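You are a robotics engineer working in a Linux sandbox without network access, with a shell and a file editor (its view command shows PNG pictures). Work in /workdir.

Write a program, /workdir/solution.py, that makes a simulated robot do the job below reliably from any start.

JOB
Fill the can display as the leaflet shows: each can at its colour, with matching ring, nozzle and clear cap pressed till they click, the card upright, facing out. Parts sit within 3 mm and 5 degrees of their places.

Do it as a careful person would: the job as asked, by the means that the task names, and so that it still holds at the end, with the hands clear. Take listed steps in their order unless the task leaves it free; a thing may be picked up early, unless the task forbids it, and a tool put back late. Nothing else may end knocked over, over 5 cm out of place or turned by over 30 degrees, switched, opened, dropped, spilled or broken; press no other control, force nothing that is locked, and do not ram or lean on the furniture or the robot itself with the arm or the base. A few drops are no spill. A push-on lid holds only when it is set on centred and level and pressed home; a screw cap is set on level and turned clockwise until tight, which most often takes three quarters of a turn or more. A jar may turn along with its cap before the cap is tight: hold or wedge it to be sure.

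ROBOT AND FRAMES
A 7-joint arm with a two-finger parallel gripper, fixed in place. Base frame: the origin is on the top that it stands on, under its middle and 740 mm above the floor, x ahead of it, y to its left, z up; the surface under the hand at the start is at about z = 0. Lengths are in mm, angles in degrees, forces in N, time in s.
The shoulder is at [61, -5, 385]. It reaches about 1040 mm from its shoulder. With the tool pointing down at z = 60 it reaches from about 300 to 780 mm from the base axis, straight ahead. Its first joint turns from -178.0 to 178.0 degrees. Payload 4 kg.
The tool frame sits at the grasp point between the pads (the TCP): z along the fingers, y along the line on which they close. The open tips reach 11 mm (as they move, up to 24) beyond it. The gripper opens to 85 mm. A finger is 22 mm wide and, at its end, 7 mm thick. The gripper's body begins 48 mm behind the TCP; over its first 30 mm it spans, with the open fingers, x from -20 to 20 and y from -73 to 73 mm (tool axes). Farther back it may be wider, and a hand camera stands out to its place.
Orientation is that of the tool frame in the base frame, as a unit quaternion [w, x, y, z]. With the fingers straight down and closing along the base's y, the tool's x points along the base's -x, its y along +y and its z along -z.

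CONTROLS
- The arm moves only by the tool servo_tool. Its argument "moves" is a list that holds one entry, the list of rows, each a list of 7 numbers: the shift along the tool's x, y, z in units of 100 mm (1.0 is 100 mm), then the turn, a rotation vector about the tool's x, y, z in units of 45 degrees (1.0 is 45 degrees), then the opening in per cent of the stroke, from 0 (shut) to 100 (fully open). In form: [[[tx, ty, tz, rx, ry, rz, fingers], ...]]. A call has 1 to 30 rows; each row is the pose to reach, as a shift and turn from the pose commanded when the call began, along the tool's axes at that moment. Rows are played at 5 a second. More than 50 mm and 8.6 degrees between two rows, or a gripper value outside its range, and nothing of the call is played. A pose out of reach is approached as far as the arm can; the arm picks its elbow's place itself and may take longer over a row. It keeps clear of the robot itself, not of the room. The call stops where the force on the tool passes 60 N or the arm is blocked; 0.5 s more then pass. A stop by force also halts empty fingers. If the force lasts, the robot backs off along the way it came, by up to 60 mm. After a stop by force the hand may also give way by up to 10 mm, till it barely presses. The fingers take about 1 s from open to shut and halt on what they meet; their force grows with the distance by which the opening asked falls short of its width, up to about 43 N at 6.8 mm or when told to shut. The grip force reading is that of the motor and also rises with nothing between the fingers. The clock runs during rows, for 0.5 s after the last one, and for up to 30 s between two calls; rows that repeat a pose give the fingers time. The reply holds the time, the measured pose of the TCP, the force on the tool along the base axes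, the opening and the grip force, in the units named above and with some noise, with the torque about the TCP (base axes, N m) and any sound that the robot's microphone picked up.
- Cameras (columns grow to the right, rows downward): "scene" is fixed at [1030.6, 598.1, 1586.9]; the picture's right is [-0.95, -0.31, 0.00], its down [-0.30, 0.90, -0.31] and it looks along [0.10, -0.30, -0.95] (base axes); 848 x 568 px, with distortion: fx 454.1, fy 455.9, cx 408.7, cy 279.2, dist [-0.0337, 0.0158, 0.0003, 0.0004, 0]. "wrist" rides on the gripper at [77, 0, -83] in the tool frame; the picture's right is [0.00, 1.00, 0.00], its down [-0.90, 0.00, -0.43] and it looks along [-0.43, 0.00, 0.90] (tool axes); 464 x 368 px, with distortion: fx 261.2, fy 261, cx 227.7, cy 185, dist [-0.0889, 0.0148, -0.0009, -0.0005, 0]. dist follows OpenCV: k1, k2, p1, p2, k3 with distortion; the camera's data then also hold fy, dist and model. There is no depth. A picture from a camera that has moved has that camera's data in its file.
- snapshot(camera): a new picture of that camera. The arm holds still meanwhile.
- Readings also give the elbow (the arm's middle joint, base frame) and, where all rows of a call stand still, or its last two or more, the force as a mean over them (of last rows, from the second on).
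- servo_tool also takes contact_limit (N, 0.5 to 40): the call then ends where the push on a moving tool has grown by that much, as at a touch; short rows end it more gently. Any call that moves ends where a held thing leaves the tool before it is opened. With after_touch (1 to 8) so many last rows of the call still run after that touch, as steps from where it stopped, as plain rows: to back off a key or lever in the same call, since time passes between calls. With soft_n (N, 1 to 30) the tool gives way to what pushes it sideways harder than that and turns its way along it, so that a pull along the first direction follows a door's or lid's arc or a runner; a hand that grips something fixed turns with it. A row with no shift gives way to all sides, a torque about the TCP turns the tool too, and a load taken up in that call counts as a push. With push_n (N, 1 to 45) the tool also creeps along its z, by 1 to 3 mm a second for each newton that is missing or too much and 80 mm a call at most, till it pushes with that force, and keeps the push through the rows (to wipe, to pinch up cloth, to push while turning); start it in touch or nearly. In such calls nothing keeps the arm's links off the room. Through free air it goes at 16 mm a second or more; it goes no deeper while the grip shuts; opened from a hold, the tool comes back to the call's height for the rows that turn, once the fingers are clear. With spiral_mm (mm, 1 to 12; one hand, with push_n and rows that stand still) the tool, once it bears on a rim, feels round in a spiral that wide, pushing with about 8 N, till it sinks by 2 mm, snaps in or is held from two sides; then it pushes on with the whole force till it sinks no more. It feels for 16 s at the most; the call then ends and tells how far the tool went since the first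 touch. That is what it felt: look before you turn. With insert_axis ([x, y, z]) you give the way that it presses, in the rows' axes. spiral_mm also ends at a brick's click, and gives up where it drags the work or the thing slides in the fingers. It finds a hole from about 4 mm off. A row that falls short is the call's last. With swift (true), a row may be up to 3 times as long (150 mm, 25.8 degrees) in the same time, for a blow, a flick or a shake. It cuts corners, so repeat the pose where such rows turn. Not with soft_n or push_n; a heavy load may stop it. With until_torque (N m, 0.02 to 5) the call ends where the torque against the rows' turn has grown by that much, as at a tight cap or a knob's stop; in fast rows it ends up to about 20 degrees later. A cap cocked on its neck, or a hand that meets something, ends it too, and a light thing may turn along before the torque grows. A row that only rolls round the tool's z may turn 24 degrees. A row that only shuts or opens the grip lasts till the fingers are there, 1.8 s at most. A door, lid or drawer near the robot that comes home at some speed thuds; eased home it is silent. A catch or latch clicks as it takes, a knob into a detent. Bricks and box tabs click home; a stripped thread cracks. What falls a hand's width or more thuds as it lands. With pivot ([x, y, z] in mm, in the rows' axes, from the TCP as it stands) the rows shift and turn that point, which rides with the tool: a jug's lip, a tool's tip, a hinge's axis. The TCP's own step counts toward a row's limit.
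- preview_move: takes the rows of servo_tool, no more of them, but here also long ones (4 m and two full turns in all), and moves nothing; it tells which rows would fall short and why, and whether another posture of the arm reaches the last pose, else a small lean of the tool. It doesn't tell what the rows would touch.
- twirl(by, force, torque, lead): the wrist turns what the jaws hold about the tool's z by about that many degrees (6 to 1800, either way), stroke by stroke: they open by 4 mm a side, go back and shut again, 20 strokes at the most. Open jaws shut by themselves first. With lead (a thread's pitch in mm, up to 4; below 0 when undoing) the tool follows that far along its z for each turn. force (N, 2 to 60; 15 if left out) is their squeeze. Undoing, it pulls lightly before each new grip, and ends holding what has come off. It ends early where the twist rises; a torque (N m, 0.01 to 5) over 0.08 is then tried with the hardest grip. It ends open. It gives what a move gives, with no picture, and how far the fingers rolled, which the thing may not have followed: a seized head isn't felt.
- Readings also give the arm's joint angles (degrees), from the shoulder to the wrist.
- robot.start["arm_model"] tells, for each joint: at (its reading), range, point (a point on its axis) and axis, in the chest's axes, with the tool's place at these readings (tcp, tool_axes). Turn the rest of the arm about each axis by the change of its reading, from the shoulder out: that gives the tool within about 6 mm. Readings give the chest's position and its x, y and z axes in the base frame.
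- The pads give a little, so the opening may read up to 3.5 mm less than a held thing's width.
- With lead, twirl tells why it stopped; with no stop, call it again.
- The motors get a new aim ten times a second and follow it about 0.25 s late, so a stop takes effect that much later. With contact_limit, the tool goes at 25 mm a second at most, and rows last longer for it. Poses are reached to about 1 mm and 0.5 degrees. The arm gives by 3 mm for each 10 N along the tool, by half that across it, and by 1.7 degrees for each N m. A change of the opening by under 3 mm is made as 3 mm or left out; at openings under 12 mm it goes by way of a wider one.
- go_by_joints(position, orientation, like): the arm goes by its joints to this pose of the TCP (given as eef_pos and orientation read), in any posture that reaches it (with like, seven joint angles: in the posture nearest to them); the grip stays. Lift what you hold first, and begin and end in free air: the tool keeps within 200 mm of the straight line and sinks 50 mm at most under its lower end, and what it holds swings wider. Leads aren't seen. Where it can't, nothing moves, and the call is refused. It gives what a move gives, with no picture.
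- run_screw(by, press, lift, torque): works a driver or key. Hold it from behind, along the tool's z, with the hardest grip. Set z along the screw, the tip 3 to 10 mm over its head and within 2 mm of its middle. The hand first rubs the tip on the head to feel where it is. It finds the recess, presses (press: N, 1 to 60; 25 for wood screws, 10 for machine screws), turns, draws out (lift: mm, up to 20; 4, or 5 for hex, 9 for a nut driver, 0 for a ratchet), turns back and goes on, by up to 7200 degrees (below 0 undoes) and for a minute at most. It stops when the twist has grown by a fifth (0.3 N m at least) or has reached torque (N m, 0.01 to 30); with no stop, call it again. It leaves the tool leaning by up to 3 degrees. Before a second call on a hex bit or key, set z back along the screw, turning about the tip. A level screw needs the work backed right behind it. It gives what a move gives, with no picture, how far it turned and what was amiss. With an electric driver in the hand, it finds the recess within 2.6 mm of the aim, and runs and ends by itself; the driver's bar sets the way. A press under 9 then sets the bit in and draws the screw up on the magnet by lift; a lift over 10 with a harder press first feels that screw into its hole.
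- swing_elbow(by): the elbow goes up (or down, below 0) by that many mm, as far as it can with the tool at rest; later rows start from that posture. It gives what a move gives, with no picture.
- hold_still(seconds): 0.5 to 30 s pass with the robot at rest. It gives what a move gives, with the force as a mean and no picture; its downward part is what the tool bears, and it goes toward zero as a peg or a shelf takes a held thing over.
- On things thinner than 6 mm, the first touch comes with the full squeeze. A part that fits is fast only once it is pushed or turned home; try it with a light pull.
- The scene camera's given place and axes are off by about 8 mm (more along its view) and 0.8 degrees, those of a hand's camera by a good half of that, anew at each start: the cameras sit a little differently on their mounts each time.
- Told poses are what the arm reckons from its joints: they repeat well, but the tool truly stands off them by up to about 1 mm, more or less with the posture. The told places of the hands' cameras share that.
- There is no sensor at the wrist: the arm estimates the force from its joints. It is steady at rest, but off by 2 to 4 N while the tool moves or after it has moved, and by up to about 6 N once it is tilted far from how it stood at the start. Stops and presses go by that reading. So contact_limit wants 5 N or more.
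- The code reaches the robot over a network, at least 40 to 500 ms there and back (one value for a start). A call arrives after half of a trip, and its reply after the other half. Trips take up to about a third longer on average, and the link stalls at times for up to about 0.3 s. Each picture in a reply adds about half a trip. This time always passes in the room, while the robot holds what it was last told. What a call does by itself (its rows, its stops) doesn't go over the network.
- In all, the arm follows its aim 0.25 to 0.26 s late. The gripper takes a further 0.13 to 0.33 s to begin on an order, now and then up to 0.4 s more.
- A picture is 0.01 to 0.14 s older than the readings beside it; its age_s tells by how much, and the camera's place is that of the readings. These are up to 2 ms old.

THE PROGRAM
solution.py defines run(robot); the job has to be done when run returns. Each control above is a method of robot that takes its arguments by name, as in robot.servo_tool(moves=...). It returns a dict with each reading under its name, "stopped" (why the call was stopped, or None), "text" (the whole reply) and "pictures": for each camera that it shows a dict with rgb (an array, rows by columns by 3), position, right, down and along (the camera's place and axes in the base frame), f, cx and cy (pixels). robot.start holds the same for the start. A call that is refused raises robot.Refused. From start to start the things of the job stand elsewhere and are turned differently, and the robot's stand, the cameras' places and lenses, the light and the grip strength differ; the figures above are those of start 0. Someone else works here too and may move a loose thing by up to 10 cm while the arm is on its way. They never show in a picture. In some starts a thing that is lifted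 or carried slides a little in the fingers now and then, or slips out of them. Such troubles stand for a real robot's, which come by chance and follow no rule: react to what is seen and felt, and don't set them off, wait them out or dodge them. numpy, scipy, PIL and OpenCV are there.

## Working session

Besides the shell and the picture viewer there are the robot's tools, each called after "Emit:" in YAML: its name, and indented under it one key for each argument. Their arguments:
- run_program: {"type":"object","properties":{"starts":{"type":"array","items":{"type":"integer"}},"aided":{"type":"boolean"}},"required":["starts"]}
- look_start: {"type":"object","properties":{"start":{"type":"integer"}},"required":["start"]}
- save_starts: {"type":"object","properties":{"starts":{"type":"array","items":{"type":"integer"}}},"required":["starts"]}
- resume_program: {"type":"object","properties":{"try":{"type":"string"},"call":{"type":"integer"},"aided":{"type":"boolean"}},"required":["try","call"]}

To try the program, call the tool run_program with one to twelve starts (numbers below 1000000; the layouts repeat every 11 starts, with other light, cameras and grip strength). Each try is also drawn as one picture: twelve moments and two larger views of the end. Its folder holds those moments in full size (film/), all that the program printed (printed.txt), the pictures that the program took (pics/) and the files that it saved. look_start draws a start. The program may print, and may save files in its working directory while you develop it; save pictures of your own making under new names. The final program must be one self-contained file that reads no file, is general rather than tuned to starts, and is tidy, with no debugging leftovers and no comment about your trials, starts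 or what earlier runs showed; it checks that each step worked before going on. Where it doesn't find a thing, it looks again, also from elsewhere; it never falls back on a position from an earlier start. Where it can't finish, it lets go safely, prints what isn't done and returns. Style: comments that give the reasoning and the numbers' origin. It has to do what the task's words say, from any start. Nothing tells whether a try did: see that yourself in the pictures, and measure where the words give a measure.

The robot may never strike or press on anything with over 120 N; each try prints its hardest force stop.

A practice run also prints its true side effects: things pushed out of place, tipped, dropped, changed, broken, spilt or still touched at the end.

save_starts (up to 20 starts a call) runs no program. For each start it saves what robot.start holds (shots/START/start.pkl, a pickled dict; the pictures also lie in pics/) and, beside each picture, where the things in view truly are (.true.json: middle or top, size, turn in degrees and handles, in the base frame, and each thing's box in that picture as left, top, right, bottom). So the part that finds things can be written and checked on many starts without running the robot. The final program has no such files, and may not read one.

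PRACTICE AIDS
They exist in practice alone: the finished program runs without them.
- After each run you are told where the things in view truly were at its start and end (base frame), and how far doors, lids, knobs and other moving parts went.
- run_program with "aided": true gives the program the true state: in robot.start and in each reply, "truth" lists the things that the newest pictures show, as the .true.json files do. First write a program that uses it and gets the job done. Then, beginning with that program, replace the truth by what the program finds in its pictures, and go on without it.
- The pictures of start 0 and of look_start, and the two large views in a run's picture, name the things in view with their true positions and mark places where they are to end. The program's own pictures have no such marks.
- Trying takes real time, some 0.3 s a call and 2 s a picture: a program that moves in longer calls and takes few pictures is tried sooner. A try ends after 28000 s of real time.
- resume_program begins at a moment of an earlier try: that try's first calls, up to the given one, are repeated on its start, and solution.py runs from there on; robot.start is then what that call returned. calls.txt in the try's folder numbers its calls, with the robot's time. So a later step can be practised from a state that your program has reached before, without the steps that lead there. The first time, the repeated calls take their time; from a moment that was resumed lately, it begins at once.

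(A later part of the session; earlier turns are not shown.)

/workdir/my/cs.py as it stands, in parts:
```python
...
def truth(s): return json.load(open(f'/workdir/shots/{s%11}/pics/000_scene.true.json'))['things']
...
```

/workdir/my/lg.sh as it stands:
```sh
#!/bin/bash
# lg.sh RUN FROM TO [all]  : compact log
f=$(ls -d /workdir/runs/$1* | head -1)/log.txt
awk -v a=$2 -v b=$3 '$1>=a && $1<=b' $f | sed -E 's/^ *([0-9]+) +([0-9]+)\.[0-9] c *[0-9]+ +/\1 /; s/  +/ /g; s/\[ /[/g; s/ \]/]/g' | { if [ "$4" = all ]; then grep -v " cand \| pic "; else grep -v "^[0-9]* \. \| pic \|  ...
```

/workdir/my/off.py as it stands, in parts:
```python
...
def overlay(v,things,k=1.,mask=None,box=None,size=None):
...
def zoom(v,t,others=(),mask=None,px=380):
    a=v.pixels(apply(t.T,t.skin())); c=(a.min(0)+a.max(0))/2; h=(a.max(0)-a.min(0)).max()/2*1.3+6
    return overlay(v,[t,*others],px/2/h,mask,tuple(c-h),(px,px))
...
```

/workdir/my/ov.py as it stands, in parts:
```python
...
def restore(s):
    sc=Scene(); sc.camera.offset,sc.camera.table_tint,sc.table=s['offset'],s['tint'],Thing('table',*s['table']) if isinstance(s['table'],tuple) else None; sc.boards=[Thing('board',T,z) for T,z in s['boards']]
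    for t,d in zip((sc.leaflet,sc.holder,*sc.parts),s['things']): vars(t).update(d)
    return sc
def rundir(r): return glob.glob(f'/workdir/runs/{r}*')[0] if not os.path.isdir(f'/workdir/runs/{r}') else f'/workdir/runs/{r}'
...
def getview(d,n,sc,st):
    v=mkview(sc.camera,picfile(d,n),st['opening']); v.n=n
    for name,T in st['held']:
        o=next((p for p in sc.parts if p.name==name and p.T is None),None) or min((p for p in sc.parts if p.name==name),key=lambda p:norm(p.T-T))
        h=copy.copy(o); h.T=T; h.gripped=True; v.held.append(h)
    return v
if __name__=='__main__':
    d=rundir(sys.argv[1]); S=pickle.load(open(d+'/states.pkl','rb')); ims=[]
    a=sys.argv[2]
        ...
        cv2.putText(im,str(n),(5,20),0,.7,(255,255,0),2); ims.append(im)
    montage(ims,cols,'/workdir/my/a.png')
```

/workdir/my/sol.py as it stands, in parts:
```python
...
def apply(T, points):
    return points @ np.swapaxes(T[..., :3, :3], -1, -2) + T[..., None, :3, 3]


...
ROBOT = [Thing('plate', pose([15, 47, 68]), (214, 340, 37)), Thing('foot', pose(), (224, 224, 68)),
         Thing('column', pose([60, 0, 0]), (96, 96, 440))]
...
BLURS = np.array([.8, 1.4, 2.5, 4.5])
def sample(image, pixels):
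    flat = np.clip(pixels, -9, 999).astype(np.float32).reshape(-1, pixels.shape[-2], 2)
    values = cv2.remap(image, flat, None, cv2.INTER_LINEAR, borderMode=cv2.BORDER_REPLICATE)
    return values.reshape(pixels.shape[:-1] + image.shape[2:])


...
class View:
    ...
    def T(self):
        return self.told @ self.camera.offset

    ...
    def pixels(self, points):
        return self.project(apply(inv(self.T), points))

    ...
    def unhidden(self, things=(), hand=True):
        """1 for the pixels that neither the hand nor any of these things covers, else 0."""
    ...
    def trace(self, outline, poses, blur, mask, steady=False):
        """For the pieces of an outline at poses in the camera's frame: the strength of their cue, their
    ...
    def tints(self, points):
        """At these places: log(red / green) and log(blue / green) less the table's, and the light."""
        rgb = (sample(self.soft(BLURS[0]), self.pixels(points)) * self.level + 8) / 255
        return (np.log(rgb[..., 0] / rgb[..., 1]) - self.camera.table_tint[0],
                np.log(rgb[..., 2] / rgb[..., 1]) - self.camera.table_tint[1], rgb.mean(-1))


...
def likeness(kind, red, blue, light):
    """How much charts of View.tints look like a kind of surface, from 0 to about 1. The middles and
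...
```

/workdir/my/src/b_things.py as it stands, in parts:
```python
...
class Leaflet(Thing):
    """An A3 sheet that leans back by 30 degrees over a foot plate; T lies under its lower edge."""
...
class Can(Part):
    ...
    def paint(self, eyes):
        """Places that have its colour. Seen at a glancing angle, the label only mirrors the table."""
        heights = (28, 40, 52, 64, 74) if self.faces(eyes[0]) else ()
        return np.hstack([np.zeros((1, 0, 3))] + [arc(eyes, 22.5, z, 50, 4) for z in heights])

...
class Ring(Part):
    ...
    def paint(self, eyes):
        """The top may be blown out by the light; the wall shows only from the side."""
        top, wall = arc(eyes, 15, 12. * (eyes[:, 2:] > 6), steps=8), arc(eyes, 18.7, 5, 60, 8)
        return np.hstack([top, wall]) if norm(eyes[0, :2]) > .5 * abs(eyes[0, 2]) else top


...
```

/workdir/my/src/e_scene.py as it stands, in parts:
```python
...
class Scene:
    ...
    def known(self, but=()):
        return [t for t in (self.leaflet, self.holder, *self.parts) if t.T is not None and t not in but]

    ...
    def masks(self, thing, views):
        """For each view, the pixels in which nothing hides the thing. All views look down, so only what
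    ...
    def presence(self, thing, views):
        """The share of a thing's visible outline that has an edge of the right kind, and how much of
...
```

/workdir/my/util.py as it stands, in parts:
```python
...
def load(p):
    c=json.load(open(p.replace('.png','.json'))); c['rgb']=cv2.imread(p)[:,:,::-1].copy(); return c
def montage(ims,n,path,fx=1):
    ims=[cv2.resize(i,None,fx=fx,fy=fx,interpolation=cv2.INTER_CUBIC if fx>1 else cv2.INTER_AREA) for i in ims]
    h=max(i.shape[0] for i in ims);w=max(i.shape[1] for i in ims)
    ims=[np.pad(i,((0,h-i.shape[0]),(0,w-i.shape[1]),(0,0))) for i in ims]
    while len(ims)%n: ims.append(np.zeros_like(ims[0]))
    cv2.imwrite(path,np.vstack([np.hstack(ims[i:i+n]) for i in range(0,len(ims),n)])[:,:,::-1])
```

Emit:
run_program:
  starts: [33,34,35,36,37,38,39,40,41,42,43,26]
  aided: true

```text
start 33: the program ran to its end; ended at 376 s after 178 calls; force stops 0; side effects: none; picture: runs/020_start33/film.png
truly, at the start (base frame, mm): can display holder middle [505.0, 114.0, 15.0], turned -30.0 degrees; red pocket can middle [406.0, -227.0, 71.0], turned 144.0 degrees; yellow pocket can middle [510.0, -186.0, 71.0], turned -177.0 degrees; green pocket can middle [414.0, -133.0, 71.0], turned -153.0 degrees; blue pocket can middle [551.0, -112.0, 71.0], turned -168.0 degrees; display card middle [603.0, -178.0, 41.0], turned 83.0 degrees; red colour ring middle [538.0, 316.0, 14.0], turned 101.0 degrees; spray nozzle middle [605.0, 412.0, 16.0], turned 90.0 degrees; clear overcap middle [619.0, 516.0, 28.0], turned 80.0 degrees; yellow colour ring middle [366.0, 293.0, 6.0], turned 81.0 degrees; spray nozzle middle [528.0, 412.0, 16.0], turned 90.0 degrees; clear overcap middle [534.0,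 460.0, 28.0], turned 177.0 degrees; green colour ring middle [653.0, 432.0, 11.0], turned -86.0 degrees; spray nozzle middle [500.0, 415.0, 16.0], turned 170.0 degrees; clear overcap middle [384.0, 565.0, 20.0], turned 106.0 degrees; blue colour ring middle [464.0, 327.0, 14.0], turned 139.0 degrees
truly, at the end (base frame, mm): can display holder middle [505.0, 114.0, 15.0], turned -30.0 degrees; red pocket can middle [421.0, 185.0, 71.0], turned -154.0 degrees; yellow pocket can middle [483.0, 148.0, 71.0], turned -157.0 degrees; green pocket can middle [546.0, 112.0, 71.0], turned -111.0 degrees; blue pocket can middle [551.0, -112.0, 71.0], turned -168.0 degrees; display card middle [603.0, -178.0, 41.0], turned 83.0 degrees; red colour ring middle [538.0, 316.0, 14.0], turned 101.0 degrees; clear overcap middle [619.0, 516.0, 28.0], turned 80.0 degrees; yellow colour ring middle [366.0, 293.0, 6.0], turned 81.0 degrees; spray nozzle middle [528.0, 412.0, 16.0], turned 90.0 degrees; clear overcap middle [534.0, 460.0, 28.0], turned 177.0 degrees; green colour ring middle [653.0, 432.0, 11.0], turned -86.0 degrees; spray nozzle middle [500.0, 415.0, 16.0], turned 170.0 degrees; clear overcap middle [384.0, 565.0, 20.0], turned 106.0 degrees; blue colour ring middle [464.0, 327.0, 14.0], turned 139.0 degrees; spray nozzle middle [374.0, 412.0, 16.0], turned 90.0 degrees
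the yellow can did not stay in its place; trying again
the yellow can is no longer where it was; trying again
the yellow can is no longer where it was; trying again
the yellow can is no longer where it was; trying again
the yellow can is no longer where it was; trying again
the yellow can is no longer where it was; trying again
the yellow can is no longer where it was; trying again
Stopped: the yellow can could not be fitted.
Not done: yellow can, blue can, red ring, yellow ring, green ring, blue ring, nozzle, nozzle, nozzle, nozzle, cap, cap, cap, cap, card.

start 34: the program ran to its end; ended at 119 s after 46 calls; force stops 0; side effects: none; picture: runs/020_start34/film.png
truly, at the start (base frame, mm): can display holder middle [682.0, 90.0, 15.0], turned 124.0 degrees; red pocket can middle [806.0, -217.0, 71.0], turned -42.0 degrees; yellow pocket can middle [874.0, -147.0, 71.0], turned -116.0 degrees; green pocket can middle [656.0, -76.0, 22.0], turned -136.0 degrees; blue pocket can middle [787.0, -94.0, 71.0], turned -129.0 degrees; display card middle [909.0, -89.0, 41.0], turned 135.0 degrees; red colour ring middle [506.0, 250.0, 14.0], turned 57.0 degrees; spray nozzle middle [526.0, 330.0, 16.0], turned 135.0 degrees; clear overcap middle [467.0, 406.0, 28.0], turned 160.0 degrees; yellow colour ring middle [415.0, 88.0, 14.0], turned 93.0 degrees; spray nozzle middle [471.0, 276.0, 16.0], turned 135.0 degrees; clear overcap middle [407.0, 346.0, 28.0], turned -92.0 degrees; green colour ring middle [571.0, 285.0, 14.0], turned 135.0 degrees; spray nozzle middle [417.0, 222.0, 16.0], turned 135.0 degrees; clear overcap middle [298.0, 317.0, 20.0], turned -173.0 degrees; blue colour ring middle [455.0, 196.0, 14.0], turned -60.0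 degrees
truly, at the end (base frame, mm): can display holder middle [682.0, 90.0, 15.0], turned 124.0 degrees; red pocket can middle [806.0, -217.0, 71.0], turned -42.0 degrees; yellow pocket can middle [874.0, -147.0, 71.0], turned -116.0 degrees; green pocket can middle [656.0, -76.0, 22.0], turned -136.0 degrees; blue pocket can middle [787.0, -94.0, 71.0], turned -129.0 degrees; display card middle [909.0, -89.0, 41.0], turned 135.0 degrees; red colour ring middle [506.0, 250.0, 14.0], turned 57.0 degrees; spray nozzle middle [526.0, 330.0, 16.0], turned 135.0 degrees; clear overcap middle [467.0, 406.0, 28.0], turned 160.0 degrees; yellow colour ring middle [415.0, 88.0, 14.0], turned 93.0 degrees; spray nozzle middle [471.0, 276.0, 16.0], turned 135.0 degrees; clear overcap middle [407.0, 346.0, 28.0], turned -92.0 degrees; green colour ring middle [571.0, 285.0, 14.0], turned 135.0 degrees; spray nozzle middle [417.0, 222.0, 16.0], turned 135.0 degrees; clear overcap middle [298.0, 317.0, 20.0], turned -173.0 degrees; blue colour ring middle [455.0, 196.0, 14.0], turned -60.0 degrees
Stopped: the leaflet, which stands in the way of the arm, cannot be made out.
Not done: red can, yellow can, green can, blue can, red ring, yellow ring, green ring, blue ring, nozzle, nozzle, nozzle, nozzle, cap, cap, cap, cap, card.

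start 35: the program ran to its end; ended at 2725 s after 1463 calls; force stops 0; side effects: none; picture: runs/020_start35/film.png
truly, at the start (base frame, mm): can display holder middle [656.0, 69.0, 15.0], turned 23.0 degrees; red pocket can middle [778.0, -256.0, 71.0], turned 157.0 degrees; yellow pocket can middle [881.0, -172.0, 71.0], turned -45.0 degrees; green pocket can middle [743.0, -153.0, 71.0], turned -139.0 degrees; blue pocket can middle [787.0, -73.0, 71.0], turned -101.0 degrees; display card middle [898.0, -73.0, 41.0], turned 131.0 degrees; red colour ring middle [568.0, 200.0, 6.0], turned 72.0 degrees; spray nozzle middle [526.0, 331.0, 16.0], turned 135.0 degrees; clear overcap middle [453.0, 411.0, 28.0], turned 47.0 degrees; yellow colour ring middle [438.0, 87.0, 11.0], turned -14.0 degrees; spray nozzle middle [458.0, 235.0, 16.0], turned -43.0 degrees; clear overcap middle [356.0, 372.0, 20.0], turned 61.0 degrees; green colour ring middle [595.0, 267.0, 14.0], turned -142.0 degrees; spray nozzle middle [417.0, 222.0, 16.0], turned 135.0 degrees; clear overcap middle [244.0, 238.0, 23.0], turned 69.0 degrees; blue colour ring middle [479.0, 148.0, 14.0], turned 142.0 degrees
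truly, at the end (base frame, mm): can display holder middle [656.0, 69.0, 15.0], turned 23.0 degrees; red pocket can middle [550.0, 43.0, 71.0], turned 153.0 degrees; yellow pocket can middle [616.0, 71.0, 71.0], turned -82.0 degrees; green pocket can middle [683.0, 99.0, 71.0], turned 159.0 degrees; blue pocket can middle [749.0, 127.0, 71.0], turned -88.0 degrees; display card middle [506.0, 340.0, 10.0], turned 61.0 degrees; red colour ring middle [550.0, 43.0, 118.0], turned 139.0 degrees; clear overcap middle [749.0, 127.0, 128.0], turned 10.0 degrees; yellow colour ring middle [616.0, 71.0, 118.0], turned 51.0 degrees; clear overcap middle [683.0, 99.0, 128.0], turned 20.0 degrees; green colour ring middle [683.0, 99.0, 118.0], turned -159.0 degrees; clear overcap middle [616.0, 71.0, 128.0], turned 64.0 degrees; blue colour ring middle [749.0, 127.0, 118.0], turned 126.0 degrees; clear overcap middle [550.0, 43.0, 128.0], turned -141.0 degrees
the green can slipped out of the fingers; trying again
the green can slipped out of the fingers; trying again
the green can is no longer where it was; trying again
the hand met something on its way; trying again
the nozzle is no longer where it was; trying again
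the card slipped out of the fingers; trying again
the card is nowhere to be seen; trying again
the card is nowhere to be seen; trying again
the card is nowhere to be seen; trying again
the card is nowhere to be seen; trying again
the card is nowhere to be seen; trying again
le "solution.py", line 1958, in g
    if _D.troubles>=_MAXT: raise RuntimeError('too many troubles')
                           ^^^^^^^^^^^^^^^^^^^^^^^^^^^^^^^^^^^^^^^
RuntimeError: too many troubles

start 36: the program ran to its end; ended at 1027 s after 601 calls; force stops 0; side effects: none; picture: runs/020_start36/film.png
truly, at the start (base frame, mm): can display holder middle [517.0, 191.0, 15.0], turned 173.0 degrees; red pocket can middle [699.0, -147.0, 71.0], turned 173.0 degrees; yellow pocket can middle [775.0, -70.0, 71.0], turned 113.0 degrees; green pocket can middle [616.0, -49.0, 71.0], turned -137.0 degrees; blue pocket can middle [664.0, 2.0, 71.0], turned 79.0 degrees; display card middle [768.0, 36.0, 41.0], turned 133.0 degrees; red colour ring middle [375.0, 372.0, 14.0], turned 135.0 degrees; spray nozzle middle [384.0, 472.0, 16.0], turned 135.0 degrees; clear overcap middle [173.0, 462.0, 20.0], turned -32.0 degrees; yellow colour ring middle [266.0, 263.0, 14.0], turned 135.0 degrees; spray nozzle middle [322.0, 449.0, 16.0], turned -38.0 degrees; clear overcap middle [278.0, 470.0, 28.0], turned 135.0 degrees; green colour ring middle [449.0, 453.0, 14.0], turned -109.0 degrees; spray nozzle middle [270.0, 353.0, 16.0], turned 67.0 degrees; clear overcap middle [314.0, 530.0, 28.0], turned -164.0 degrees; blue colour ring middle [321.0, 318.0, 14.0], turned 135.0 degrees
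truly, at the end (base frame, mm): can display holder middle [517.0, 191.0, 15.0], turned 173.0 degrees; red pocket can middle [622.0, 160.0, 71.0], turned -149.0 degrees; yellow pocket can middle [551.0, 169.0, 71.0], turned 148.0 degrees; green pocket can middle [479.0, 177.0, 71.0], turned -126.0 degrees; blue pocket can middle [408.0, 186.0, 71.0], turned 98.0 degrees; display card middle [522.0, 231.0, 41.0], turned 173.0 degrees; red colour ring middle [622.0, 160.0, 118.0], turned 98.0 degrees; spray nozzle middle [408.0, 186.0, 134.0], turned 101.0 degrees; clear overcap middle [551.0, 169.0, 128.0], turned -85.0 degrees; yellow colour ring middle [551.0, 169.0, 118.0], turned 113.0 degrees; spray nozzle middle [479.0, 177.0, 134.0], turned 11.0 degrees; clear overcap middle [479.0, 177.0, 128.0], turned 99.0 degrees; green colour ring middle [479.0, 177.0, 118.0], turned -134.0 degrees; spray nozzle middle [551.0, 169.0, 134.0], turned 37.0 degrees; clear overcap middle [408.0, 186.0, 128.0], turned 147.0 degrees; blue colour ring middle [408.0, 186.0, 118.0], turned 105.0 degrees
the cap slipped out of the fingers; trying again
the card slipped out of the fingers; trying again
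The display is filled.

start 37: the program ran to its end; ended at 2238 s after 1124 calls; force stops 0; side effects: none; picture: runs/020_start37/film.png
truly, at the start (base frame, mm): can display holder middle [557.0, 90.0, 15.0], turned 141.0 degrees; red pocket can middle [763.0, -201.0, 71.0], turned 144.0 degrees; yellow pocket can middle [820.0, -102.0, 71.0], turned -136.0 degrees; green pocket can middle [684.0, -85.0, 71.0], turned 131.0 degrees; blue pocket can middle [761.0, -42.0, 71.0], turned -136.0 degrees; display card middle [851.0, -13.0, 41.0], turned 134.0 degrees; red colour ring middle [456.0, 266.0, 14.0], turned -95.0 degrees; spray nozzle middle [380.0, 405.0, 16.0], turned -117.0 degrees; clear overcap middle [323.0, 421.0, 28.0], turned -65.0 degrees; yellow colour ring middle [337.0, 193.0, 14.0], turned 135.0 degrees; spray nozzle middle [365.0, 342.0, 16.0], turned 5.0 degrees; clear overcap middle [351.0, 504.0, 20.0], turned -123.0 degrees; green colour ring middle [525.0, 340.0, 14.0], turned 41.0 degrees; spray nozzle middle [352.0, 280.0, 16.0], turned -172.0 degrees; clear overcap middle [204.0, 358.0, 20.0], turned 63.0 degrees; blue colour ring middle [390.0, 237.0, 14.0], turned -129.0 degrees
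truly, at the end (base frame, mm): can display holder middle [557.0, 90.0, 15.0], turned 141.0 degrees; red pocket can middle [630.0, 8.0, 71.0], turned 166.0 degrees; yellow pocket can middle [574.0, 54.0, 71.0], turned -143.0 degrees; green pocket can middle [518.0, 100.0, 71.0], turned 139.0 degrees; blue pocket can middle [462.0, 145.0, 71.0], turned -122.0 degrees; display card middle [583.0, 123.0, 41.0], turned 141.0 degrees; red colour ring middle [630.0, 8.0, 118.0], turned -154.0 degrees; clear overcap middle [518.0, 100.0, 128.0], turned -115.0 degrees; yellow colour ring middle [574.0, 54.0, 118.0], turned 101.0 degrees; clear overcap middle [462.0, 145.0, 128.0], turned -169.0 degrees; green colour ring middle [518.0, 100.0, 118.0], turned 15.0 degrees; clear overcap middle [574.0, 54.0, 128.0], turned -10.0 degrees; blue colour ring middle [462.0, 145.0, 118.0], turned -110.0 degrees; clear overcap middle [630.0, 8.0, 128.0], turned -121.0 degrees; can board middle [787.0, -76.0, 10.0], turned 134.0 degrees
the card did not stay in its place; trying again
the card is nowhere to be seen; trying again
the card is nowhere to be seen; trying again
the card is nowhere to be seen; trying again
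the card is nowhere to be seen; trying again
the card is nowhere to be seen; trying again
the card is nowhere to be seen; trying again
Stopped: the card could not be fitted.
Not done: card.

start 38: the program ran to its end; ended at 1067 s after 489 calls; force stops 0; side effects: none; picture: runs/020_start38/film.png
truly, at the start (base frame, mm): can display holder middle [622.0, 51.0, 15.0], turned -8.0 degrees; red pocket can middle [819.0, -225.0, 71.0], turned 79.0 degrees; yellow pocket can middle [889.0, -305.0, 63.0], turned 169.0 degrees; green pocket can middle [741.0, -165.0, 71.0], turned 121.0 degrees; blue pocket can middle [790.0, -103.0, 71.0], turned 162.0 degrees; display card middle [896.0, -50.0, 41.0], turned 138.0 degrees; red colour ring middle [511.0, 221.0, 14.0], turned 17.0 degrees; spray nozzle middle [526.0, 330.0, 16.0], turned 135.0 degrees; clear overcap middle [432.0, 406.0, 26.0], turned -29.0 degrees; yellow colour ring middle [383.0, 117.0, 14.0], turned 27.0 degrees; spray nozzle middle [501.0, 296.0, 16.0], turned -47.0 degrees; clear overcap middle [296.0, 313.0, 20.0], turned -146.0 degrees; green colour ring middle [628.0, 283.0, 10.0], turned 44.0 degrees; spray nozzle middle [422.0, 197.0, 16.0], turned 162.0 degrees; clear overcap middle [363.0, 257.0, 28.0], turned 49.0 degrees; blue colour ring middle [448.0, 151.0, 14.0], turned -83.0 degrees
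truly, at the end (base frame, mm): can display holder middle [622.0, 51.0, 15.0], turned -8.0 degrees; red pocket can middle [518.0, 83.0, 71.0], turned -41.0 degrees; yellow pocket can middle [589.0, 74.0, 71.0], turned 170.0 degrees; green pocket can middle [660.0, 64.0, 71.0], turned 123.0 degrees; blue pocket can middle [732.0, 54.0, 71.0], turned 176.0 degrees; display card middle [896.0, -50.0, 41.0], turned 138.0 degrees; red colour ring middle [518.0, 83.0, 118.0], turned -6.0 degrees; spray nozzle middle [526.0, 330.0, 16.0], turned 135.0 degrees; clear overcap middle [432.0, 406.0, 26.0], turned -29.0 degrees; yellow colour ring middle [589.0, 74.0, 118.0], turned 13.0 degrees; spray nozzle middle [501.0, 296.0, 16.0], turned -47.0 degrees; clear overcap middle [296.0, 313.0, 20.0], turned -146.0 degrees; green colour ring middle [660.0, 64.0, 118.0], turned 52.0 degrees; spray nozzle middle [422.0, 197.0, 16.0], turned 162.0 degrees; clear overcap middle [363.0, 257.0, 28.0], turned 49.0 degrees; blue colour ring middle [732.0, 54.0, 118.0], turned -65.0 degrees
the nozzle is no longer where it was; trying again
the nozzle fell off its can; trying again
no place to look from; trying again
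no place to look from; trying again
no place to look from; trying again
Stopped: the nozzle could not be fitted.
Not done: nozzle, nozzle, nozzle, nozzle, cap, cap, cap, cap, card.

start 39: the program ran to its end; ended at 386 s after 190 calls; force stops 0; side effects: none; picture: runs/020_start39/film.png
truly, at the start (base frame, mm): can display holder middle [362.0, 320.0, 15.0], turned -172.0 degrees; red pocket can middle [254.0, 0.0, 71.0], turned -35.0 degrees; yellow pocket can middle [356.0, 13.0, 71.0], turned 172.0 degrees; green pocket can middle [273.0, 140.0, 71.0], turned -53.0 degrees; blue pocket can middle [353.0, 144.0, 71.0], turned 148.0 degrees; display card middle [446.0, 43.0, 41.0], turned 82.0 degrees; red colour ring middle [401.0, 561.0, 14.0], turned 88.0 degrees; spray nozzle middle [455.0, 612.0, 16.0], turned 90.0 degrees; clear overcap middle [292.0, 761.0, 20.0], turned -63.0 degrees; yellow colour ring middle [215.0, 527.0, 14.0], turned -49.0 degrees; spray nozzle middle [378.0, 612.0, 16.0], turned 90.0 degrees; clear overcap middle [379.0, 686.0, 28.0], turned 90.0 degrees; green colour ring middle [502.0, 549.0, 11.0], turned 165.0 degrees; spray nozzle middle [301.0, 612.0, 16.0], turned 90.0 degrees; clear overcap middle [452.0, 683.0, 28.0], turned -146.0 degrees; blue colour ring middle [301.0, 548.0, 14.0], turned 90.0 degrees
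truly, at the end (base frame, mm): can display holder middle [362.0, 320.0, 15.0], turned -172.0 degrees; red pocket can middle [471.0, 318.0, 71.0], turned 16.0 degrees; yellow pocket can middle [399.0, 307.0, 71.0], turned -157.0 degrees; green pocket can middle [328.0, 297.0, 71.0], turned -36.0 degrees; blue pocket can middle [353.0, 144.0, 71.0], turned 148.0 degrees; display card middle [446.0, 43.0, 41.0], turned 82.0 degrees; red colour ring middle [401.0, 561.0, 14.0], turned 88.0 degrees; spray nozzle middle [455.0, 612.0, 16.0], turned 90.0 degrees; clear overcap middle [292.0, 761.0, 20.0], turned -63.0 degrees; yellow colour ring middle [215.0, 527.0, 14.0], turned -49.0 degrees; spray nozzle middle [378.0, 612.0, 16.0], turned 90.0 degrees; clear overcap middle [379.0, 686.0, 28.0], turned 90.0 degrees; green colour ring middle [502.0, 549.0, 11.0], turned 165.0 degrees; spray nozzle middle [301.0, 612.0, 16.0], turned 90.0 degrees; clear overcap middle [452.0, 683.0, 28.0], turned -146.0 degrees; blue colour ring middle [301.0, 548.0, 14.0], turned 90.0 degrees
the yellow can did not stay in its place; trying again
the yellow can is no longer where it was; trying again
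the yellow can is no longer where it was; trying again
the yellow can is no longer where it was; trying again
the yellow can is no longer where it was; trying again
the yellow can is no longer where it was; trying again
the yellow can is no longer where it was; trying again
Stopped: the yellow can could not be fitted.
Not done: yellow can, blue can, red ring, yellow ring, green ring, blue ring, nozzle, nozzle, nozzle, nozzle, cap, cap, cap, cap, card.

start 40: the program ran to its end; ended at 2409 s after 1074 calls; force stops 0; side effects: none; picture: runs/020_start40/film.png
truly, at the start (base frame, mm): can display holder middle [384.0, 344.0, 15.0], turned 71.0 degrees; red pocket can middle [281.0, -119.0, 22.0], turned -179.0 degrees; yellow pocket can middle [363.0, -72.0, 63.0], turned 46.0 degrees; green pocket can middle [267.0, 132.0, 71.0], turned 137.0 degrees; blue pocket can middle [392.0, 132.0, 71.0], turned 112.0 degrees; display card middle [441.0, 49.0, 41.0], turned 87.0 degrees; red colour ring middle [364.0, 550.0, 14.0], turned -74.0 degrees; spray nozzle middle [456.0, 612.0, 16.0], turned 90.0 degrees; clear overcap middle [415.0, 759.0, 20.0], turned 4.0 degrees; yellow colour ring middle [225.0, 548.0, 14.0], turned 90.0 degrees; spray nozzle middle [369.0, 617.0, 16.0], turned 145.0 degrees; clear overcap middle [456.0, 693.0, 28.0], turned 5.0 degrees; green colour ring middle [456.0, 548.0, 14.0], turned 90.0 degrees; spray nozzle middle [302.0, 612.0, 16.0], turned 90.0 degrees; clear overcap middle [254.0, 676.0, 28.0], turned -45.0 degrees; blue colour ring middle [302.0, 548.0, 14.0], turned 90.0 degrees
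truly, at the end (base frame, mm): can display holder middle [384.0, 344.0, 15.0], turned 71.0 degrees; red pocket can middle [332.0, 247.0, 71.0], turned -151.0 degrees; yellow pocket can middle [355.0, 316.0, 71.0], turned 99.0 degrees; green pocket can middle [379.0, 384.0, 71.0], turned 159.0 degrees; blue pocket can middle [402.0, 452.0, 71.0], turned 146.0 degrees; display card middle [441.0, 49.0, 41.0], turned 87.0 degrees; red colour ring middle [332.0, 247.0, 118.0], turned -93.0 degrees; spray nozzle middle [402.0, 452.0, 134.0], turned 89.0 degrees; clear overcap middle [415.0, 759.0, 20.0], turned 4.0 degrees; yellow colour ring middle [355.0, 316.0, 118.0], turned -2.0 degrees; spray nozzle middle [379.0, 384.0, 134.0], turned 138.0 degrees; clear overcap middle [456.0, 693.0, 28.0], turned 5.0 degrees; green colour ring middle [379.0, 384.0, 118.0], turned 100.0 degrees; spray nozzle middle [355.0, 316.0, 134.0], turned 60.0 degrees; clear overcap middle [254.0, 676.0, 28.0], turned -45.0 degrees; blue colour ring middle [402.0, 452.0, 118.0], turned 101.0 degrees
the yellow ring is no longer where it was; trying again
the cap is nowhere to be seen; trying again
the cap is nowhere to be seen; trying again
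the cap is nowhere to be seen; trying again
the cap is nowhere to be seen; trying again
the cap is nowhere to be seen; trying again
the cap is nowhere to be seen; trying again
the cap is nowhere to be seen; trying again
Stopped: the cap could not be fitted.
Not done: cap, cap, cap, cap, card.

start 41: the program ran to its end; ended at 1177 s after 648 calls; force stops 0; side effects: none; picture: runs/020_start41/film.png
truly, at the start (base frame, mm): can display holder middle [655.0, 55.0, 15.0], turned -112.0 degrees; red pocket can middle [822.0, -254.0, 71.0], turned -3.0 degrees; yellow pocket can middle [878.0, -170.0, 71.0], turned 26.0 degrees; green pocket can middle [719.0, -143.0, 71.0], turned 118.0 degrees; blue pocket can middle [770.0, -80.0, 71.0], turned 101.0 degrees; display card middle [867.0, -50.0, 41.0], turned 144.0 degrees; red colour ring middle [541.0, 241.0, 14.0], turned -13.0 degrees; spray nozzle middle [526.0, 330.0, 16.0], turned 135.0 degrees; clear overcap middle [425.0, 437.0, 20.0], turned 101.0 degrees; yellow colour ring middle [428.0, 76.0, 10.0], turned 149.0 degrees; spray nozzle middle [431.0, 266.0, 16.0], turned -141.0 degrees; clear overcap middle [419.0, 328.0, 28.0], turned 135.0 degrees; green colour ring middle [623.0, 285.0, 11.0], turned -120.0 degrees; spray nozzle middle [448.0, 199.0, 16.0], turned -63.0 degrees; clear overcap middle [251.0, 249.0, 20.0], turned -97.0 degrees; blue colour ring middle [530.0, 139.0, 6.0], turned -53.0 degrees
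truly, at the end (base frame, mm): can display holder middle [655.0, 55.0, 15.0], turned -112.0 degrees; red pocket can middle [712.0, 147.0, 71.0], turned -6.0 degrees; yellow pocket can middle [686.0, 81.0, 71.0], turned 86.0 degrees; green pocket can middle [658.0, 15.0, 71.0], turned 136.0 degrees; blue pocket can middle [631.0, -52.0, 71.0], turned 134.0 degrees; display card middle [618.0, 70.0, 41.0], turned -112.0 degrees; red colour ring middle [712.0, 147.0, 118.0], turned -33.0 degrees; spray nozzle middle [631.0, -52.0, 134.0], turned 91.0 degrees; clear overcap middle [631.0, -52.0, 128.0], turned 67.0 degrees; yellow colour ring middle [686.0, 81.0, 118.0], turned -161.0 degrees; spray nozzle middle [658.0, 15.0, 134.0], turned 150.0 degrees; clear overcap middle [658.0, 15.0, 128.0], turned 114.0 degrees; green colour ring middle [658.0, 15.0, 118.0], turned -114.0 degrees; spray nozzle middle [686.0, 81.0, 134.0], turned -76.0 degrees; clear overcap middle [686.0, 81.0, 128.0], turned -108.0 degrees; blue colour ring middle [631.0, -52.0, 118.0], turned -61.0 degrees
the hand fell short of its place; trying again
the hand fell short of its place; trying again
the hand fell short of its place; trying again
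the hand fell short of its place; trying again
The display is filled.

start 42: the program ran to its end; ended at 2556 s after 1204 calls; force stops 0; side effects: none; picture: runs/020_start42/film.png
truly, at the start (base frame, mm): can display holder middle [592.0, 117.0, 15.0], turned -150.0 degrees; red pocket can middle [822.0, -307.0, 22.0], turned 43.0 degrees; yellow pocket can middle [833.0, -211.0, 63.0], turned -49.0 degrees; green pocket can middle [677.0, -131.0, 71.0], turned 142.0 degrees; blue pocket can middle [748.0, -48.0, 71.0], turned -135.0 degrees; display card middle [838.0, -18.0, 41.0], turned 135.0 degrees; red colour ring middle [446.0, 302.0, 14.0], turned 135.0 degrees; spray nozzle middle [438.0, 421.0, 16.0], turned -150.0 degrees; clear overcap middle [392.0, 471.0, 28.0], turned -150.0 degrees; yellow colour ring middle [360.0, 118.0, 6.0], turned 42.0 degrees; spray nozzle middle [383.0, 378.0, 16.0], turned 49.0 degrees; clear overcap middle [268.0, 392.0, 25.0], turned 12.0 degrees; green colour ring middle [517.0, 408.0, 10.0], turned 34.0 degrees; spray nozzle middle [366.0, 282.0, 16.0], turned 131.0 degrees; clear overcap middle [180.0, 344.0, 20.0], turned -179.0 degrees; blue colour ring middle [400.0, 203.0, 12.0], turned -24.0 degrees
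truly, at the end (base frame, mm): can display holder middle [592.0, 117.0, 15.0], turned -150.0 degrees; red pocket can middle [695.0, 155.0, 71.0], turned 60.0 degrees; yellow pocket can middle [632.0, 119.0, 71.0], turned 9.0 degrees; green pocket can middle [569.0, 83.0, 71.0], turned 170.0 degrees; blue pocket can middle [507.0, 46.0, 71.0], turned -139.0 degrees; display card middle [568.0, 149.0, 52.0], turned -150.0 degrees; red colour ring middle [695.0, 155.0, 118.0], turned 118.0 degrees; clear overcap middle [507.0, 46.0, 128.0], turned 157.0 degrees; yellow colour ring middle [632.0, 119.0, 118.0], turned 81.0 degrees; clear overcap middle [569.0, 83.0, 128.0], turned -108.0 degrees; green colour ring middle [569.0, 83.0, 118.0], turned -2.0 degrees; clear overcap middle [632.0, 119.0, 128.0], turned 119.0 degrees; blue colour ring middle [507.0, 46.0, 118.0], turned -16.0 degrees; clear overcap middle [695.0, 155.0, 128.0], turned 121.0 degrees
the green can slipped out of the fingers; trying again
the card did not stay in its place; trying again
the card is nowhere to be seen; trying again
the card is nowhere to be seen; trying again
the card is nowhere to be seen; trying again
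the card is nowhere to be seen; trying again
the card is nowhere to be seen; trying again
the card is nowhere to be seen; trying again
Stopped: the card could not be fitted.
Not done: card.

start 43: the program ran to its end; ended at 402 s after 205 calls; force stops 0; side effects: none; picture: runs/020_start43/film.png
truly, at the start (base frame, mm): can display holder middle [461.0, -103.0, 15.0], turned 123.0 degrees; red pocket can middle [191.0, -244.0, 71.0], turned -101.0 degrees; yellow pocket can middle [120.0, -306.0, 63.0], turned -113.0 degrees; green pocket can middle [260.0, -205.0, 71.0], turned 137.0 degrees; blue pocket can middle [321.0, -240.0, 71.0], turned -19.0 degrees; display card middle [354.0, -351.0, 41.0], turned 47.0 degrees; red colour ring middle [635.0, 33.0, 14.0], turned -23.0 degrees; spray nozzle middle [755.0, 40.0, 16.0], turned 45.0 degrees; clear overcap middle [805.0, 142.0, 28.0], turned -173.0 degrees; yellow colour ring middle [546.0, 158.0, 14.0], turned 45.0 degrees; spray nozzle middle [741.0, 95.0, 16.0], turned -28.0 degrees; clear overcap middle [674.0, 223.0, 28.0], turned 60.0 degrees; green colour ring middle [675.0, -30.0, 11.0], turned 19.0 degrees; spray nozzle middle [649.0, 171.0, 16.0], turned -73.0 degrees; clear overcap middle [769.0, 245.0, 20.0], turned -171.0 degrees; blue colour ring middle [600.0, 118.0, 14.0], turned -134.0 degrees
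truly, at the end (base frame, mm): can display holder middle [461.0, -103.0, 15.0], turned 123.0 degrees; red pocket can middle [504.0, -203.0, 71.0], turned -46.0 degrees; yellow pocket can middle [466.0, -142.0, 71.0], turned -64.0 degrees; green pocket can middle [427.0, -82.0, 71.0], turned 174.0 degrees; blue pocket can middle [321.0, -240.0, 71.0], turned -19.0 degrees; display card middle [354.0, -351.0, 41.0], turned 47.0 degrees; red colour ring middle [635.0, 33.0, 14.0], turned -23.0 degrees; spray nozzle middle [755.0, 40.0, 16.0], turned 45.0 degrees; clear overcap middle [805.0, 142.0, 28.0], turned -173.0 degrees; yellow colour ring middle [546.0, 158.0, 14.0], turned 45.0 degrees; spray nozzle middle [741.0, 95.0, 16.0], turned -28.0 degrees; clear overcap middle [674.0, 223.0, 28.0], turned 60.0 degrees; green colour ring middle [675.0, -30.0, 11.0], turned 19.0 degrees; spray nozzle middle [649.0, 171.0, 16.0], turned -73.0 degrees; clear overcap middle [769.0, 245.0, 20.0], turned -171.0 degrees; blue colour ring middle [600.0, 118.0, 14.0], turned -134.0 degrees
the red can slipped out of the fingers; trying again
the yellow can did not stay in its place; trying again
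the yellow can is no longer where it was; trying again
the yellow can is no longer where it was; trying again
the yellow can is no longer where it was; trying again
the yellow can is no longer where it was; trying again
the yellow can is no longer where it was; trying again
the yellow can is no longer where it was; trying again
Stopped: the yellow can could not be fitted.
Not done: yellow can, blue can, red ring, yellow ring, green ring, blue ring, nozzle, nozzle, nozzle, nozzle, cap, cap, cap, cap, card.

start 26: the program ran to its end; ended at 2435 s after 1141 calls; force stops 0; side effects: none; picture: runs/020_start26/film.png
truly, at the start (base frame, mm): can display holder middle [557.0, 90.0, 15.0], turned 141.0 degrees; red pocket can middle [763.0, -201.0, 71.0], turned 144.0 degrees; yellow pocket can middle [820.0, -102.0, 71.0], turned -136.0 degrees; green pocket can middle [684.0, -85.0, 71.0], turned 131.0 degrees; blue pocket can middle [761.0, -42.0, 71.0], turned -136.0 degrees; display card middle [851.0, -13.0, 41.0], turned 134.0 degrees; red colour ring middle [456.0, 266.0, 14.0], turned -95.0 degrees; spray nozzle middle [380.0, 405.0, 16.0], turned -117.0 degrees; clear overcap middle [323.0, 421.0, 28.0], turned -65.0 degrees; yellow colour ring middle [337.0, 193.0, 14.0], turned 135.0 degrees; spray nozzle middle [365.0, 342.0, 16.0], turned 5.0 degrees; clear overcap middle [351.0, 504.0, 20.0], turned -123.0 degrees; green colour ring middle [525.0, 340.0, 14.0], turned 41.0 degrees; spray nozzle middle [352.0, 280.0, 16.0], turned -172.0 degrees; clear overcap middle [204.0, 358.0, 20.0], turned 63.0 degrees; blue colour ring middle [390.0, 237.0, 14.0], turned -129.0 degrees
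truly, at the end (base frame, mm): can display holder middle [557.0, 90.0, 15.0], turned 141.0 degrees; red pocket can middle [630.0, 9.0, 71.0], turned 166.0 degrees; yellow pocket can middle [574.0, 54.0, 71.0], turned -134.0 degrees; green pocket can middle [518.0, 99.0, 71.0], turned 155.0 degrees; blue pocket can middle [462.0, 144.0, 71.0], turned -120.0 degrees; display card middle [383.0, 356.0, 10.0], turned 49.0 degrees; red colour ring middle [630.0, 9.0, 118.0], turned -156.0 degrees; clear overcap middle [574.0, 54.0, 128.0], turned -115.0 degrees; yellow colour ring middle [574.0, 54.0, 118.0], turned 110.0 degrees; clear overcap middle [518.0, 99.0, 128.0], turned -180.0 degrees; green colour ring middle [518.0, 99.0, 118.0], turned 9.0 degrees; clear overcap middle [462.0, 144.0, 128.0], turned -11.0 degrees; blue colour ring middle [462.0, 144.0, 118.0], turned -111.0 degrees; clear overcap middle [630.0, 9.0, 128.0], turned -130.0 degrees; cap board middle [368.0, 325.0, 4.0], turned 135.0 degrees; can display leaflet middle [382.0, -143.0, 133.0], turned 125.0 degrees
the nozzle is no longer where it was; trying again
the card slipped out of the fingers; trying again
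the card is nowhere to be seen; trying again
the card is nowhere to be seen; trying again
the card is nowhere to be seen; trying again
the card is nowhere to be seen; trying again
the card is nowhere to be seen; trying again
the card is nowhere to be seen; trying again
Stopped: the card could not be fitted.
Not done: card.
```

```bash
cd /workdir/my; for s in 33 39 43; do grep -n "TROUBLE" ../runs/020_start$s/log.txt | head -3 | cut -c1-110; done; W=150 ./lg.sh 020_start34 0 50; W=150 ./lg.sh 020_start33 100 130 | head -30
```

```text
276: 120  279.5 c  64     !! TROUBLE the yellow can did not stay in its place
289: 128  293.8 c  65   !! TROUBLE the yellow can is no longer where it was
304: 138  309.9 c  66   !! TROUBLE the yellow can is no longer where it was
274: 118  261.3 c  60     !! TROUBLE the yellow can did not stay in its place
292: 130  282.1 c  61   !! TROUBLE the yellow can is no longer where it was
306: 139  297.3 c  62   !! TROUBLE the yellow can is no longer where it was
168:  65  177.5 c  56   !! TROUBLE the red can slipped out of the fingers
307: 144  304.3 c  60     !! TROUBLE the yellow can did not stay in its place
321: 153  318.7 c  61   !! TROUBLE the yellow can is no longer where it was
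0 > survey
1 > sweep
13 leaflet [90.3 55.7 90.1 91.4 64.3 90.6] [494. -119.4]
30 leaflet [59.1 47. 58.9 58.9 -4.8 1.3] [494.4 -120.]
34 leaflet [56.6 56.9 56.9 35.6 30.8 56.6] [493.6 -122.7]
38 leaflet [66.7 66.7 45.2 44.2 66.6 66.3] [493.7 -120.6]
45 !! TROUBLE the leaflet, which stands in the way of the arm, cannot be made out
45 > withdraw
46 END
101 = yellow can [509.6 -184.6 70.5] t0 y-5 ERR [-0.4 1.4 -0.5] tilt 0/0 pres [0.86, 0.82]
101 take c0.3 [509.6 -184.6 99.] lean0 head-186 q [-22. 39. 0. 96. 0. 45. 17.]
104 place yellow can [509.7 -185.2 70.5] t0 y-5 ERR [-0.3 0.8 -0.5] tilt 0/0 pres 0.87 1.00
107 place yellow can [510.1 -185.5 70.5] t0 y-5 ERR [0.1 0.5 -0.5] tilt 0/0 pres 0.72 1.00
109 took [0.5 -0. 91.2] pitch 180.0
110 > deliver yellow can True
110 bring True [483. 148.1 99.2] lean0 head-165 q [19. 37. 0. 105. -0. 39. -5.]
113 gripfit [0. 0.] p0 s[757.] | [0. 0.] p0 s[757.] | [-4. 6.5] p0 s[774.] | [0.6 7.1] p-3 s[909.]
113 grip [0.5 -0. 91.2] pitch 180.0 yellow can [483.2 148.6 137.7] t0 y-165 ERR [0.2 0.6 -0.3] tilt 0/0
113 display True holder [505.5 114.5 15.] t0 y-30 ERR [0.5 0.5 -0.] tilt 0/0 dyaw-0.4 pres 1.00 0.39 []
113 > insert yellow can
115 gripfit [0. 0.] p0 s[791.] | [0. 0.] p0 s[791.] | [0.1 -0.2] p-0 s[791.] | [2.6 -0.8] p-1 s[817.]
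115 grip [0.5 -0. 91.2] pitch 180.0 yellow can [483.4 148.5 104.2] t0 y-165 ERR [0.4 0.5 0.2] tilt 0/0
115 display True holder [505.5 114.5 15.] t0 y-30 ERR [0.5 0.5 -0.] tilt 0/0 dyaw-0.4 pres 1.00 0.36 []
117 > leave yellow can True
120 display True holder [505.5 114.7 15.] t0 y-30 ERR [0.5 0.7 -0.] tilt 0/0 dyaw-0.5 pres 1.00 0.46 ['yellow can [483.4 148.6 70.5] t0 y-30 ERR [0.4 
120 !! TROUBLE the yellow can did not stay in its place
120 > pick yellow can
121 > inspect yellow can
125 = yellow can [482.9 148.3 70.5] t0 y-43 ERR [-0.1 0.3 -0.5] tilt 0/0 pres [0.0, 0.58]
125 take c0.2 [482.9 148.3 99.] lean0 head-165 q [19. 36. 0. 104. 0. 40. -4.]
128 !! TROUBLE the yellow can is no longer where it was
129 > pick yellow can
130 > inspect yellow can
```

```bash
cd /workdir/my; cat > t40.py <<'E'
# zoom on a named part in given pictures: python t40.py name RUN:n,n RUN:n ...
from ov import *
ims=[]; name=sys.argv[1]
for a in sys.argv[2:]:
    r,ns=a.split(':'); d=rundir(r); S=pickle.load(open(d+'/states.pkl','rb'))
    for n in map(int,ns.split(',')):
        sc=restore(S[n]); v=getview(d,n,sc,S[n]); p=min([p for p in sc.known()+v.held if p.name==name],key=lambda p:norm(p.centre-v.tool[:3,3]))
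        m=sc.masks(p,[v])[0]; im=zoom(v,p,mask=m,px=340); pr=sc.presence(p,[v]); cv2.putText(im,'%s/%d p%.2f v%.2f'%(r[-2:],n,*pr),(3,15),0,.5,(255,255,0),1); ims.append(im)
        if p.colour:
            P=apply(p.T,p.paint(apply(inv(p.T),v.T[None,:3,3]))[0])
            if len(P):
                t=np.array(v.tints(P))[:,sample(m,v.pixels(P))>0]
                print(r,n,t.shape,np.median(t,1).round(2).tolist(),'col %.2f table %.2f wood %.2f'%tuple(likeness(k,*t).mean() for k in (p.colour,'table','wood')))
montage(ims,4,'/workdir/my/a.png')
E
python t40.py "yellow can" 020_start33:120,123,125,128 020_start39:118,130 020_start43:144,153
```

```text
020_start33 120 (3, 25) [0.2, -0.24, 0.44] col 0.10 table 0.00 wood 0.62
020_start33 123 (3, 25) [0.21, -0.32, 0.47] col 0.28 table 0.00 wood 0.52
020_start33 125 (3, 25) [0.21, -0.9, 0.7] col 0.91 table 0.00 wood 0.00
020_start33 128 (3, 25) [0.2, -0.25, 0.5] col 0.09 table 0.00 wood 0.62
020_start39 118 (3, 25) [0.23, -0.32, 0.44] col 0.35 table 0.00 wood 0.42
020_start39 130 (3, 25) [0.24, -0.34, 0.35] col 0.42 table 0.00 wood 0.37
020_start43 144 (3, 25) [0.25, -0.36, 0.39] col 0.45 table 0.00 wood 0.38
020_start43 153 (3, 25) [0.23, -0.26, 0.44] col 0.23 table 0.00 wood 0.55
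```

View /workdir/my/a.png

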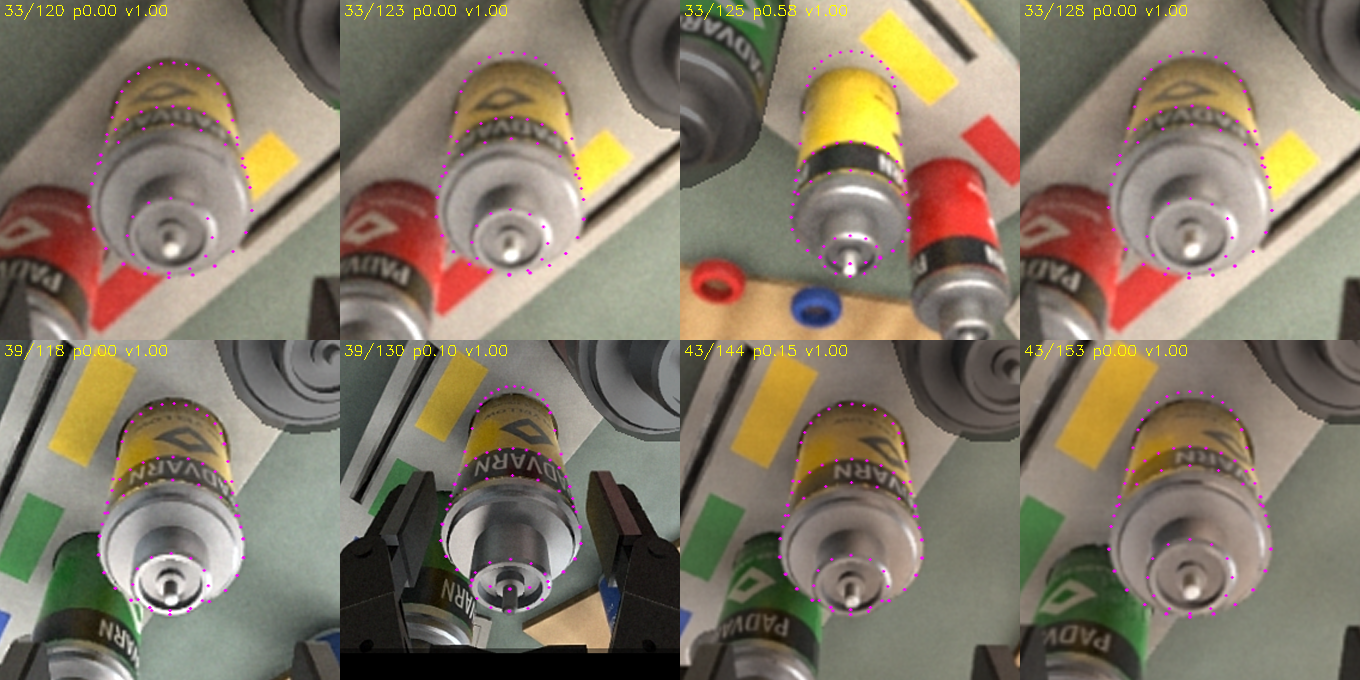

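```bash
cd /workdir/my; grep -h " leaflet \[" ../runs/020*/log.txt | cut -c1-100 | awk '{$2="";$3="";$4="";print}'; cat > t41.py <<'E'
from ov import *
d=rundir('020_start34'); S=pickle.load(open(d+'/states.pkl','rb')); sc=restore(S[max(S)]); vs=[getview(d,n,sc,S[n]) for n in sorted(S)]
print(sc.camera.table_tint.tolist(),sc.leaflet.centre,[t for t in truth(34) if 'leaf' in t['name']])
ims=[]; P=apply(sc.leaflet.T,Leaflet.PRINT)
for v in vs:
    m=v.unhidden(ROBOT); sh=sample(m,v.pixels(P))>0
    if sh.sum()>60:
        t=np.array(v.tints(P))[:,sh]
        (e,l,s),=v.trace(sc.leaflet.outline,(inv(v.T)@sc.leaflet.T)[None],BLURS[2],m)
        print(v.n,sh.sum(),np.median(t,1).round(2).tolist(),'table %.2f wood %.2f edge %.2f'%(likeness('table',*t).mean(),likeness('wood',*t).mean(),(np.tanh(e/.1)*l*s).sum()/(l*s).sum()))
        im=overlay(v,[sc.leaflet],.75); cv2.putText(im,str(v.n),(5,20),0,.7,(255,255,0),2); ims.append(im)
montage(ims[:12],4,'/workdir/my/a.png')
E
python t41.py
```

```text
16    leaflet [115.4 115.6 115. 115.7 115.1 115.4] [463.1 -81.7]
17    leaflet [137. 137.1 137. 136.7 137. 44.9] [316. 109.8]
13    leaflet [90.3 55.7 90.1 91.4 64.3 90.6] [ 494. -119.4]
30    leaflet [59.1 47. 58.9 58.9 -4.8 1.3] [ 494.4 -120. ]
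34    leaflet [56.6 56.9 56.9 35.6 30.8 56.6] [ 493.6 -122.7]
38    leaflet [66.7 66.7 45.2 44.2 66.6 66.3] [ 493.7 -120.6]
13    leaflet [125.2 126. 126. 126. 126.2 84.4] [465.4 -86.9]
18    leaflet [149.4 149. 148.9 149. 149.2 142.7] [415.7 14.5]
15    leaflet [135.7 135.5 134.8 135.4 95.2 135.6] [459.3 -88.1]
13    leaflet [149.6 147.8 149.5 148.9 144.2 148.3] [463.7 -52.6]
15    leaflet [128.4 96.5 128.3 96.3 97.5 22. ] [180.9 397.2]
16    leaflet [123.2 123.2 122.6 123.2 122.7 30.2] [184.3 372.5]
13    leaflet [158.4 158.5 158.5 158.6 155.8 158.5] [511.3 -80.5]
15    leaflet [133.7 132.1 133.1 133.6 86.9 133.3] [443.1 -59.6]
9    leaflet [154.2 122.9 122.9 153. 112.4 153.2] [373.8 109. ]
[-0.03250000000000003, -0.17250000000000001] [ 493.7 -120.6  134. ] []
5 166 [0.1, 0.02, 0.56] table 0.07 wood 0.02 edge 0.53
7 349 [0.11, 0.01, 0.69] table 0.08 wood 0.03 edge 0.69
9 193 [0.1, 0.01, 0.59] table 0.08 wood 0.02 edge 0.76
16 404 [0.11, 0.01, 0.69] table 0.08 wood 0.02 edge 0.70
18 408 [0.14, -0.03, 0.45] table 0.03 wood 0.06 edge -0.22
20 375 [0.14, -0.04, 0.41] table 0.02 wood 0.05 edge -0.30
30 76 [0.12, -0.04, 0.55] table 0.02 wood 0.05 edge -0.11
32 387 [0.11, 0.01, 0.71] table 0.08 wood 0.03 edge 0.63
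34 408 [0.11, 0.01, 0.67] table 0.14 wood 0.02 edge 0.45
36 387 [0.1, 0.01, 0.66] table 0.07 wood 0.03 edge 0.43
38 393 [0.11, 0.01, 0.67] table 0.08 wood 0.03 edge 0.61
41 408 [0.13, -0.04, 0.46] table 0.05 wood 0.05 edge -0.42
45 408 [0.11, 0.01, 0.66] table 0.13 wood 0.02 edge 0.75
```

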